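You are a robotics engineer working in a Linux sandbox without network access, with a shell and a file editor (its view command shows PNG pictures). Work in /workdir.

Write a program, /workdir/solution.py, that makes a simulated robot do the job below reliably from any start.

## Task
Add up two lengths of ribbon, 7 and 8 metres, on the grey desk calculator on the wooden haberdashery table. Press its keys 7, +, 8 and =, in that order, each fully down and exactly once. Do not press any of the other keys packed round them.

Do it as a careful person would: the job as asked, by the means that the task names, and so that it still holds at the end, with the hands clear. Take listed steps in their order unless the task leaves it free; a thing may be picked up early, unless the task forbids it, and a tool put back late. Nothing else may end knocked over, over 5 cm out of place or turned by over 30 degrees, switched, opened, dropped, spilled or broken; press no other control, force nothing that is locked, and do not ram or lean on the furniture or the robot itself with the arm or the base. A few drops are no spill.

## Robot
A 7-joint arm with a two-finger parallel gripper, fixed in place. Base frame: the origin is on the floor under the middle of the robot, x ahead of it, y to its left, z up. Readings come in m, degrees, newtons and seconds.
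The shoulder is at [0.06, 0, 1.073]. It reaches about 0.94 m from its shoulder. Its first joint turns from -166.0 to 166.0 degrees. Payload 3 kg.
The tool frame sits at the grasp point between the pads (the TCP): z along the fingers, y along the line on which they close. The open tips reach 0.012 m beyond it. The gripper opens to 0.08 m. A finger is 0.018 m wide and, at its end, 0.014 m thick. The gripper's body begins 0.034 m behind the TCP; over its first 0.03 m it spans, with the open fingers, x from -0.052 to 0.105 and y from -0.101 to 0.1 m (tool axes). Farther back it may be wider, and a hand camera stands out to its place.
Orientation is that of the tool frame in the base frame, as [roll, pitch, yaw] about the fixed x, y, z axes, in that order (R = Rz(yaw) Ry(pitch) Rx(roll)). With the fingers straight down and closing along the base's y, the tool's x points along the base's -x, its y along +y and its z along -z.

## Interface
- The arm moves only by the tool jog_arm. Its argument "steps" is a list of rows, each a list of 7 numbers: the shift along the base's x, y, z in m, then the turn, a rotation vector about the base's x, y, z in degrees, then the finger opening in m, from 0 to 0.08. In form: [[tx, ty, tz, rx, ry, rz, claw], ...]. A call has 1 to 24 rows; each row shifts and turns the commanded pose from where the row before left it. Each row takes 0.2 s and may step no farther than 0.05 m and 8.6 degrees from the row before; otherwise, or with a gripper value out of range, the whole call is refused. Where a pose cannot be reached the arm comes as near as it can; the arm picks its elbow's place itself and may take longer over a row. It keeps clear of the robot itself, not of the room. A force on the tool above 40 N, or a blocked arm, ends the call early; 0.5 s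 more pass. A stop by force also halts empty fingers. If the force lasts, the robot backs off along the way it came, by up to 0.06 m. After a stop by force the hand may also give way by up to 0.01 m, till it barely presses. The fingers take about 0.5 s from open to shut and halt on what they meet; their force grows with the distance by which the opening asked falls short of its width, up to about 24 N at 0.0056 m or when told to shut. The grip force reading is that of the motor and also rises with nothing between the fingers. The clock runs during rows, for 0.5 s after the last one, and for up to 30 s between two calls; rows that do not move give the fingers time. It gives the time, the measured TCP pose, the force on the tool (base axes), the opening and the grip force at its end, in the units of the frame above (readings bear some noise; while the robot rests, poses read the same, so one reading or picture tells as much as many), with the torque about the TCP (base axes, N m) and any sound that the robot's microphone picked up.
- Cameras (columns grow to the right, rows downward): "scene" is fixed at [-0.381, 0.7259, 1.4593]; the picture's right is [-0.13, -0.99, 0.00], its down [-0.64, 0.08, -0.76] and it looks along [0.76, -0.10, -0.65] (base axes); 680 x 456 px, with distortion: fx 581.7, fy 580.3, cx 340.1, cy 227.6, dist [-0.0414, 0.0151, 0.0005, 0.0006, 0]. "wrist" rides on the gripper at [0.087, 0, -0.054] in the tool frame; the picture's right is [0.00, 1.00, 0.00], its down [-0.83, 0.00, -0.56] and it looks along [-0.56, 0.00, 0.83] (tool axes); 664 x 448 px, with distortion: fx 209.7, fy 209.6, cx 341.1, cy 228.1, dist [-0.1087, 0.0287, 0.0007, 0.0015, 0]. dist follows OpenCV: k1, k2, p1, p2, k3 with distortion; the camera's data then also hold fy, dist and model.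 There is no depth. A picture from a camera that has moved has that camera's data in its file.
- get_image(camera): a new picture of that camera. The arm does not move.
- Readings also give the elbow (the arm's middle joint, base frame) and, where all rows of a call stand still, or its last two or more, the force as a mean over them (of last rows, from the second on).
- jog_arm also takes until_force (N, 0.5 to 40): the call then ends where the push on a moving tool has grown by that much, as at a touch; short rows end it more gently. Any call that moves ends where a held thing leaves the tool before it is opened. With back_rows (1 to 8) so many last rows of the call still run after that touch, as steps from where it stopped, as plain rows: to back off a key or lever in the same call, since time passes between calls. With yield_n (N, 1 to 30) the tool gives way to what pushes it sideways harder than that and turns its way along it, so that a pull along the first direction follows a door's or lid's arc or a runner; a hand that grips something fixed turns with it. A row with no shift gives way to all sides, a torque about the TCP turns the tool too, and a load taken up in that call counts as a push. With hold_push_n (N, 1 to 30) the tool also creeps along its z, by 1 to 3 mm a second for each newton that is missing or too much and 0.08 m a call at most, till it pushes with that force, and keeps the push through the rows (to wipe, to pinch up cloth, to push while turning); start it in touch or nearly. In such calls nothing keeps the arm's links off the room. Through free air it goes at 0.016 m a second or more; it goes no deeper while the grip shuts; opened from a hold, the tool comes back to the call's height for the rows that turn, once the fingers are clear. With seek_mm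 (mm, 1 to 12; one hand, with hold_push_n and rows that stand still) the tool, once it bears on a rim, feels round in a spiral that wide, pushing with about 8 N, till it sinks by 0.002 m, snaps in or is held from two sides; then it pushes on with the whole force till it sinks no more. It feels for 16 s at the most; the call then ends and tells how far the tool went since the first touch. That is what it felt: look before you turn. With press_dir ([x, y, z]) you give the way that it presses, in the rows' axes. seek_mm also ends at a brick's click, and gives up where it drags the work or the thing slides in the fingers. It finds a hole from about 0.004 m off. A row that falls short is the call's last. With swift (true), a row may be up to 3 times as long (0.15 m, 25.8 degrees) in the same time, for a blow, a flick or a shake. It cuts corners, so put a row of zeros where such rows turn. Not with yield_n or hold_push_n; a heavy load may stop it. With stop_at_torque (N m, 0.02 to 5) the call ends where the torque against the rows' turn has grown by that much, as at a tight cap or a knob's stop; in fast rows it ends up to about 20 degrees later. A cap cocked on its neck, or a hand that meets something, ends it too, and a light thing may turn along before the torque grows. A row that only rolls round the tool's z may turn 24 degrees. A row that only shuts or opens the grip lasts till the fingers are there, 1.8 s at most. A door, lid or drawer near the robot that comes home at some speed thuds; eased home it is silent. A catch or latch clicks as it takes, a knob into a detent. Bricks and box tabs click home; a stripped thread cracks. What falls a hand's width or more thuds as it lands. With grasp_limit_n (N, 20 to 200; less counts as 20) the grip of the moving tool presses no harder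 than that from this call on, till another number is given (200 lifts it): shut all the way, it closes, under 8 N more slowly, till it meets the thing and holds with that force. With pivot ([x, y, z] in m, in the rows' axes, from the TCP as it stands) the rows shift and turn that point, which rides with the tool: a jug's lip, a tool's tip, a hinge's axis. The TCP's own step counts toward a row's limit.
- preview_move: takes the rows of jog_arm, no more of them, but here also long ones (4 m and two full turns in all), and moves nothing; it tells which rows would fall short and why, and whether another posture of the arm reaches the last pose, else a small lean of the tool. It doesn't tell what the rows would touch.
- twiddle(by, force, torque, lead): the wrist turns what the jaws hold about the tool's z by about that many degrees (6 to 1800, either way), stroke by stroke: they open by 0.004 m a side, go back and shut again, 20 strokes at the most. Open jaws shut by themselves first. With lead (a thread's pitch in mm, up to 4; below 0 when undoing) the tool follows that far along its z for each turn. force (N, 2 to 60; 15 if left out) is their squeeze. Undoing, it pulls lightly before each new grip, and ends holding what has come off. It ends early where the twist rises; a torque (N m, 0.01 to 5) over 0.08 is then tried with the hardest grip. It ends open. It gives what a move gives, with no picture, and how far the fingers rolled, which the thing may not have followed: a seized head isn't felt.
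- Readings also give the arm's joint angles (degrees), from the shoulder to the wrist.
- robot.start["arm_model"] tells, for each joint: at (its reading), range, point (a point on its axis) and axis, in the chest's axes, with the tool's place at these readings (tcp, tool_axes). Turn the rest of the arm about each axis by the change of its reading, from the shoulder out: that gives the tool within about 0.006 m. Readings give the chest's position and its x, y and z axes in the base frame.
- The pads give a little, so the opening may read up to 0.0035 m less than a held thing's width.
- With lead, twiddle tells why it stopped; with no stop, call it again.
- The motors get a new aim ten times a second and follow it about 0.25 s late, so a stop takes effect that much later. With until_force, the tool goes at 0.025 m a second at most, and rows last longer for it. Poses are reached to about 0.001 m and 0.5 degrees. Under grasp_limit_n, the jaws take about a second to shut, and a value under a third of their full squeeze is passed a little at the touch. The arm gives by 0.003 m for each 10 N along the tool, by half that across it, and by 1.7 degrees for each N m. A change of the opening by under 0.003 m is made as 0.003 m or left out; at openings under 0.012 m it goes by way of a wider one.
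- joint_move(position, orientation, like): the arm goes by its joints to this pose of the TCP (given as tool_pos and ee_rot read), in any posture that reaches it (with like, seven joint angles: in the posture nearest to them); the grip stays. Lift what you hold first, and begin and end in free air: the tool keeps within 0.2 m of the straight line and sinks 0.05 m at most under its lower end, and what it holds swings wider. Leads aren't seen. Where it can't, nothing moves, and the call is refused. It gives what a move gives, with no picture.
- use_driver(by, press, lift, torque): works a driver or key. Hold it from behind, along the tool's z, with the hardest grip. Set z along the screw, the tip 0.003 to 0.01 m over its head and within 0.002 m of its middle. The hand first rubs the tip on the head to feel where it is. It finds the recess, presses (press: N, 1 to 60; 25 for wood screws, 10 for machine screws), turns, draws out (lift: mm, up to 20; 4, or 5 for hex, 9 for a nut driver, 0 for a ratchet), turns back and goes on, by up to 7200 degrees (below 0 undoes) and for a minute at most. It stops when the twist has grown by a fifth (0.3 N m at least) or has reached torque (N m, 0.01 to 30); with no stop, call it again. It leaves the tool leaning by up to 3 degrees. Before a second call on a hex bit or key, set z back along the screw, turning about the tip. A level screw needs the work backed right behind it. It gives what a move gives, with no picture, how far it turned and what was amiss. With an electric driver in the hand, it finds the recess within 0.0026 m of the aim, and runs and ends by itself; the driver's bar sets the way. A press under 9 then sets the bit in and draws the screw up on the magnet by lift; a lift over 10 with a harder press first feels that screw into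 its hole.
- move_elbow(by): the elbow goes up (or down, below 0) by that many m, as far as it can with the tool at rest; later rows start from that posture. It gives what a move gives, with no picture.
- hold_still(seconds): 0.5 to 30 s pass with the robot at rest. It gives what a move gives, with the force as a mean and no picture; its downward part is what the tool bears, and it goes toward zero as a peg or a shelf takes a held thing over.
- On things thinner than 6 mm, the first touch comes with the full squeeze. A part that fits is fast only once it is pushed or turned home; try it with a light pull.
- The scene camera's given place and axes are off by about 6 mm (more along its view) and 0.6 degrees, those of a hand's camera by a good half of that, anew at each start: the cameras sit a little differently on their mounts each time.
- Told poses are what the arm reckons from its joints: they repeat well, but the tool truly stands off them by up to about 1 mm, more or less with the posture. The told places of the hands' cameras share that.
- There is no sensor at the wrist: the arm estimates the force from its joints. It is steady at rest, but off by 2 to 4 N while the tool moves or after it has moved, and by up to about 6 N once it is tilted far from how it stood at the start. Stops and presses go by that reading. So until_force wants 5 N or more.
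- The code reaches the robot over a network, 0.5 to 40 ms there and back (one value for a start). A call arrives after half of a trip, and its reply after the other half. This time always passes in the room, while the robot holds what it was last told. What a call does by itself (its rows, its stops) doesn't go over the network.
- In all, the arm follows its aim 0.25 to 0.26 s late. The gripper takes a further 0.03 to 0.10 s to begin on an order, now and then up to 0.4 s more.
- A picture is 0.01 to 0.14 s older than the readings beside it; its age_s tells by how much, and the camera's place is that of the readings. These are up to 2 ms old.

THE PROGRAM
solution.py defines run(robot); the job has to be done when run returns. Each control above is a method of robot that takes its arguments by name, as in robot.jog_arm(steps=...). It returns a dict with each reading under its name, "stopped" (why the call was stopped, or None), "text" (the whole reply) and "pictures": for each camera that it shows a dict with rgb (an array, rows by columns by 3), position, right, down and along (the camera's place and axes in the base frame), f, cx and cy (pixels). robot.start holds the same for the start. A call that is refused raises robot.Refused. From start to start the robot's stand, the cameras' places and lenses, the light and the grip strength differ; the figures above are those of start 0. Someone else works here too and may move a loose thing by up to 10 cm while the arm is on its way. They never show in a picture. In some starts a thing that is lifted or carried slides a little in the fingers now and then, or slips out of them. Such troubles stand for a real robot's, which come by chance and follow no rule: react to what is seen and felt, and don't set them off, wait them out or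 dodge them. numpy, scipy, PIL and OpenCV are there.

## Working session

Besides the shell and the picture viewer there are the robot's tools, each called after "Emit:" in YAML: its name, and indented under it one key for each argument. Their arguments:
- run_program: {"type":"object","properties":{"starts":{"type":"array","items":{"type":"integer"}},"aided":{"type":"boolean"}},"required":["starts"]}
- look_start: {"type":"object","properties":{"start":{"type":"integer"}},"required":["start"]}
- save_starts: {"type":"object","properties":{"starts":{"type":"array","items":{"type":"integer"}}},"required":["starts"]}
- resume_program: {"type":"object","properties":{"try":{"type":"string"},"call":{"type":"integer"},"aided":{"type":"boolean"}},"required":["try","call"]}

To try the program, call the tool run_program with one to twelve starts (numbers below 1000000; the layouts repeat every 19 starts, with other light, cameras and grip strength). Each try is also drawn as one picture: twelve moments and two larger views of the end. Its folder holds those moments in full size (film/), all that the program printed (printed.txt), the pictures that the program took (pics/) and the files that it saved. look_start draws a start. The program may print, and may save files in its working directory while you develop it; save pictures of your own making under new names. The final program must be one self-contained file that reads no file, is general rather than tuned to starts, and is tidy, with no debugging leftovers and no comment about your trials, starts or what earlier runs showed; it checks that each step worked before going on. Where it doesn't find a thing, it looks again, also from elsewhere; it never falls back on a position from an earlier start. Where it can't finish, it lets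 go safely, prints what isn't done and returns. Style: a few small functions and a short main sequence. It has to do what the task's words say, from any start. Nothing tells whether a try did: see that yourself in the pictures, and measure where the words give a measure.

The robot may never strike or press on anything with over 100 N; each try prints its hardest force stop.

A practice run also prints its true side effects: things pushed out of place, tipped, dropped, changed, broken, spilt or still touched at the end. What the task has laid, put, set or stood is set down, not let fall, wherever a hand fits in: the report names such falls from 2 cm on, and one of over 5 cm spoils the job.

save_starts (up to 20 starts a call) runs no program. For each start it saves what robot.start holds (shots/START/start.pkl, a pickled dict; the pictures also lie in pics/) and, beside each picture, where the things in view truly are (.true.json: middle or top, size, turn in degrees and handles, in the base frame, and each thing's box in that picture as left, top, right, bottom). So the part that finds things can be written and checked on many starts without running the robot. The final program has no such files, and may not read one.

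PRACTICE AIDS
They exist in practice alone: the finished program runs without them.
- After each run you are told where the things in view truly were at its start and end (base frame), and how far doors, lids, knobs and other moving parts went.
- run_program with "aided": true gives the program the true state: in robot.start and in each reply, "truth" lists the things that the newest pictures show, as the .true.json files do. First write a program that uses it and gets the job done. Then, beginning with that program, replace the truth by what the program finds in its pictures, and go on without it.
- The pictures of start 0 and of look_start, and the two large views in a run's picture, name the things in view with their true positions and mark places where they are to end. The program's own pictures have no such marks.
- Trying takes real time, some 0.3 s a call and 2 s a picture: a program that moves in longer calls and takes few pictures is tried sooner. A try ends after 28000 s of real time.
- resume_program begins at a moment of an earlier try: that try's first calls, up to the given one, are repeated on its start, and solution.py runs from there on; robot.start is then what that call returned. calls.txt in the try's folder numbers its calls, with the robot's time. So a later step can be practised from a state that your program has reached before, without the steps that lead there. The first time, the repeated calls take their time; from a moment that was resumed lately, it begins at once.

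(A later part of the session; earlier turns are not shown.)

View /workdir/pics/ends.png

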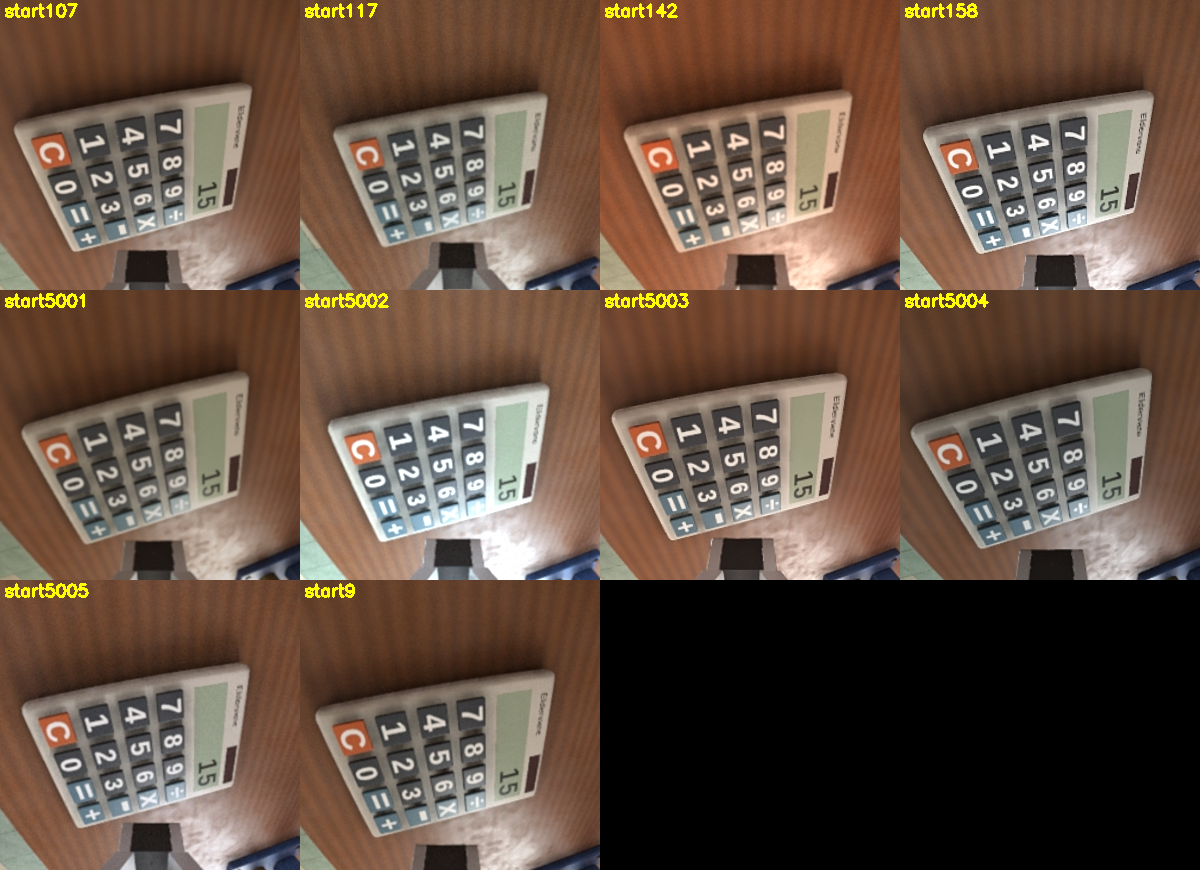

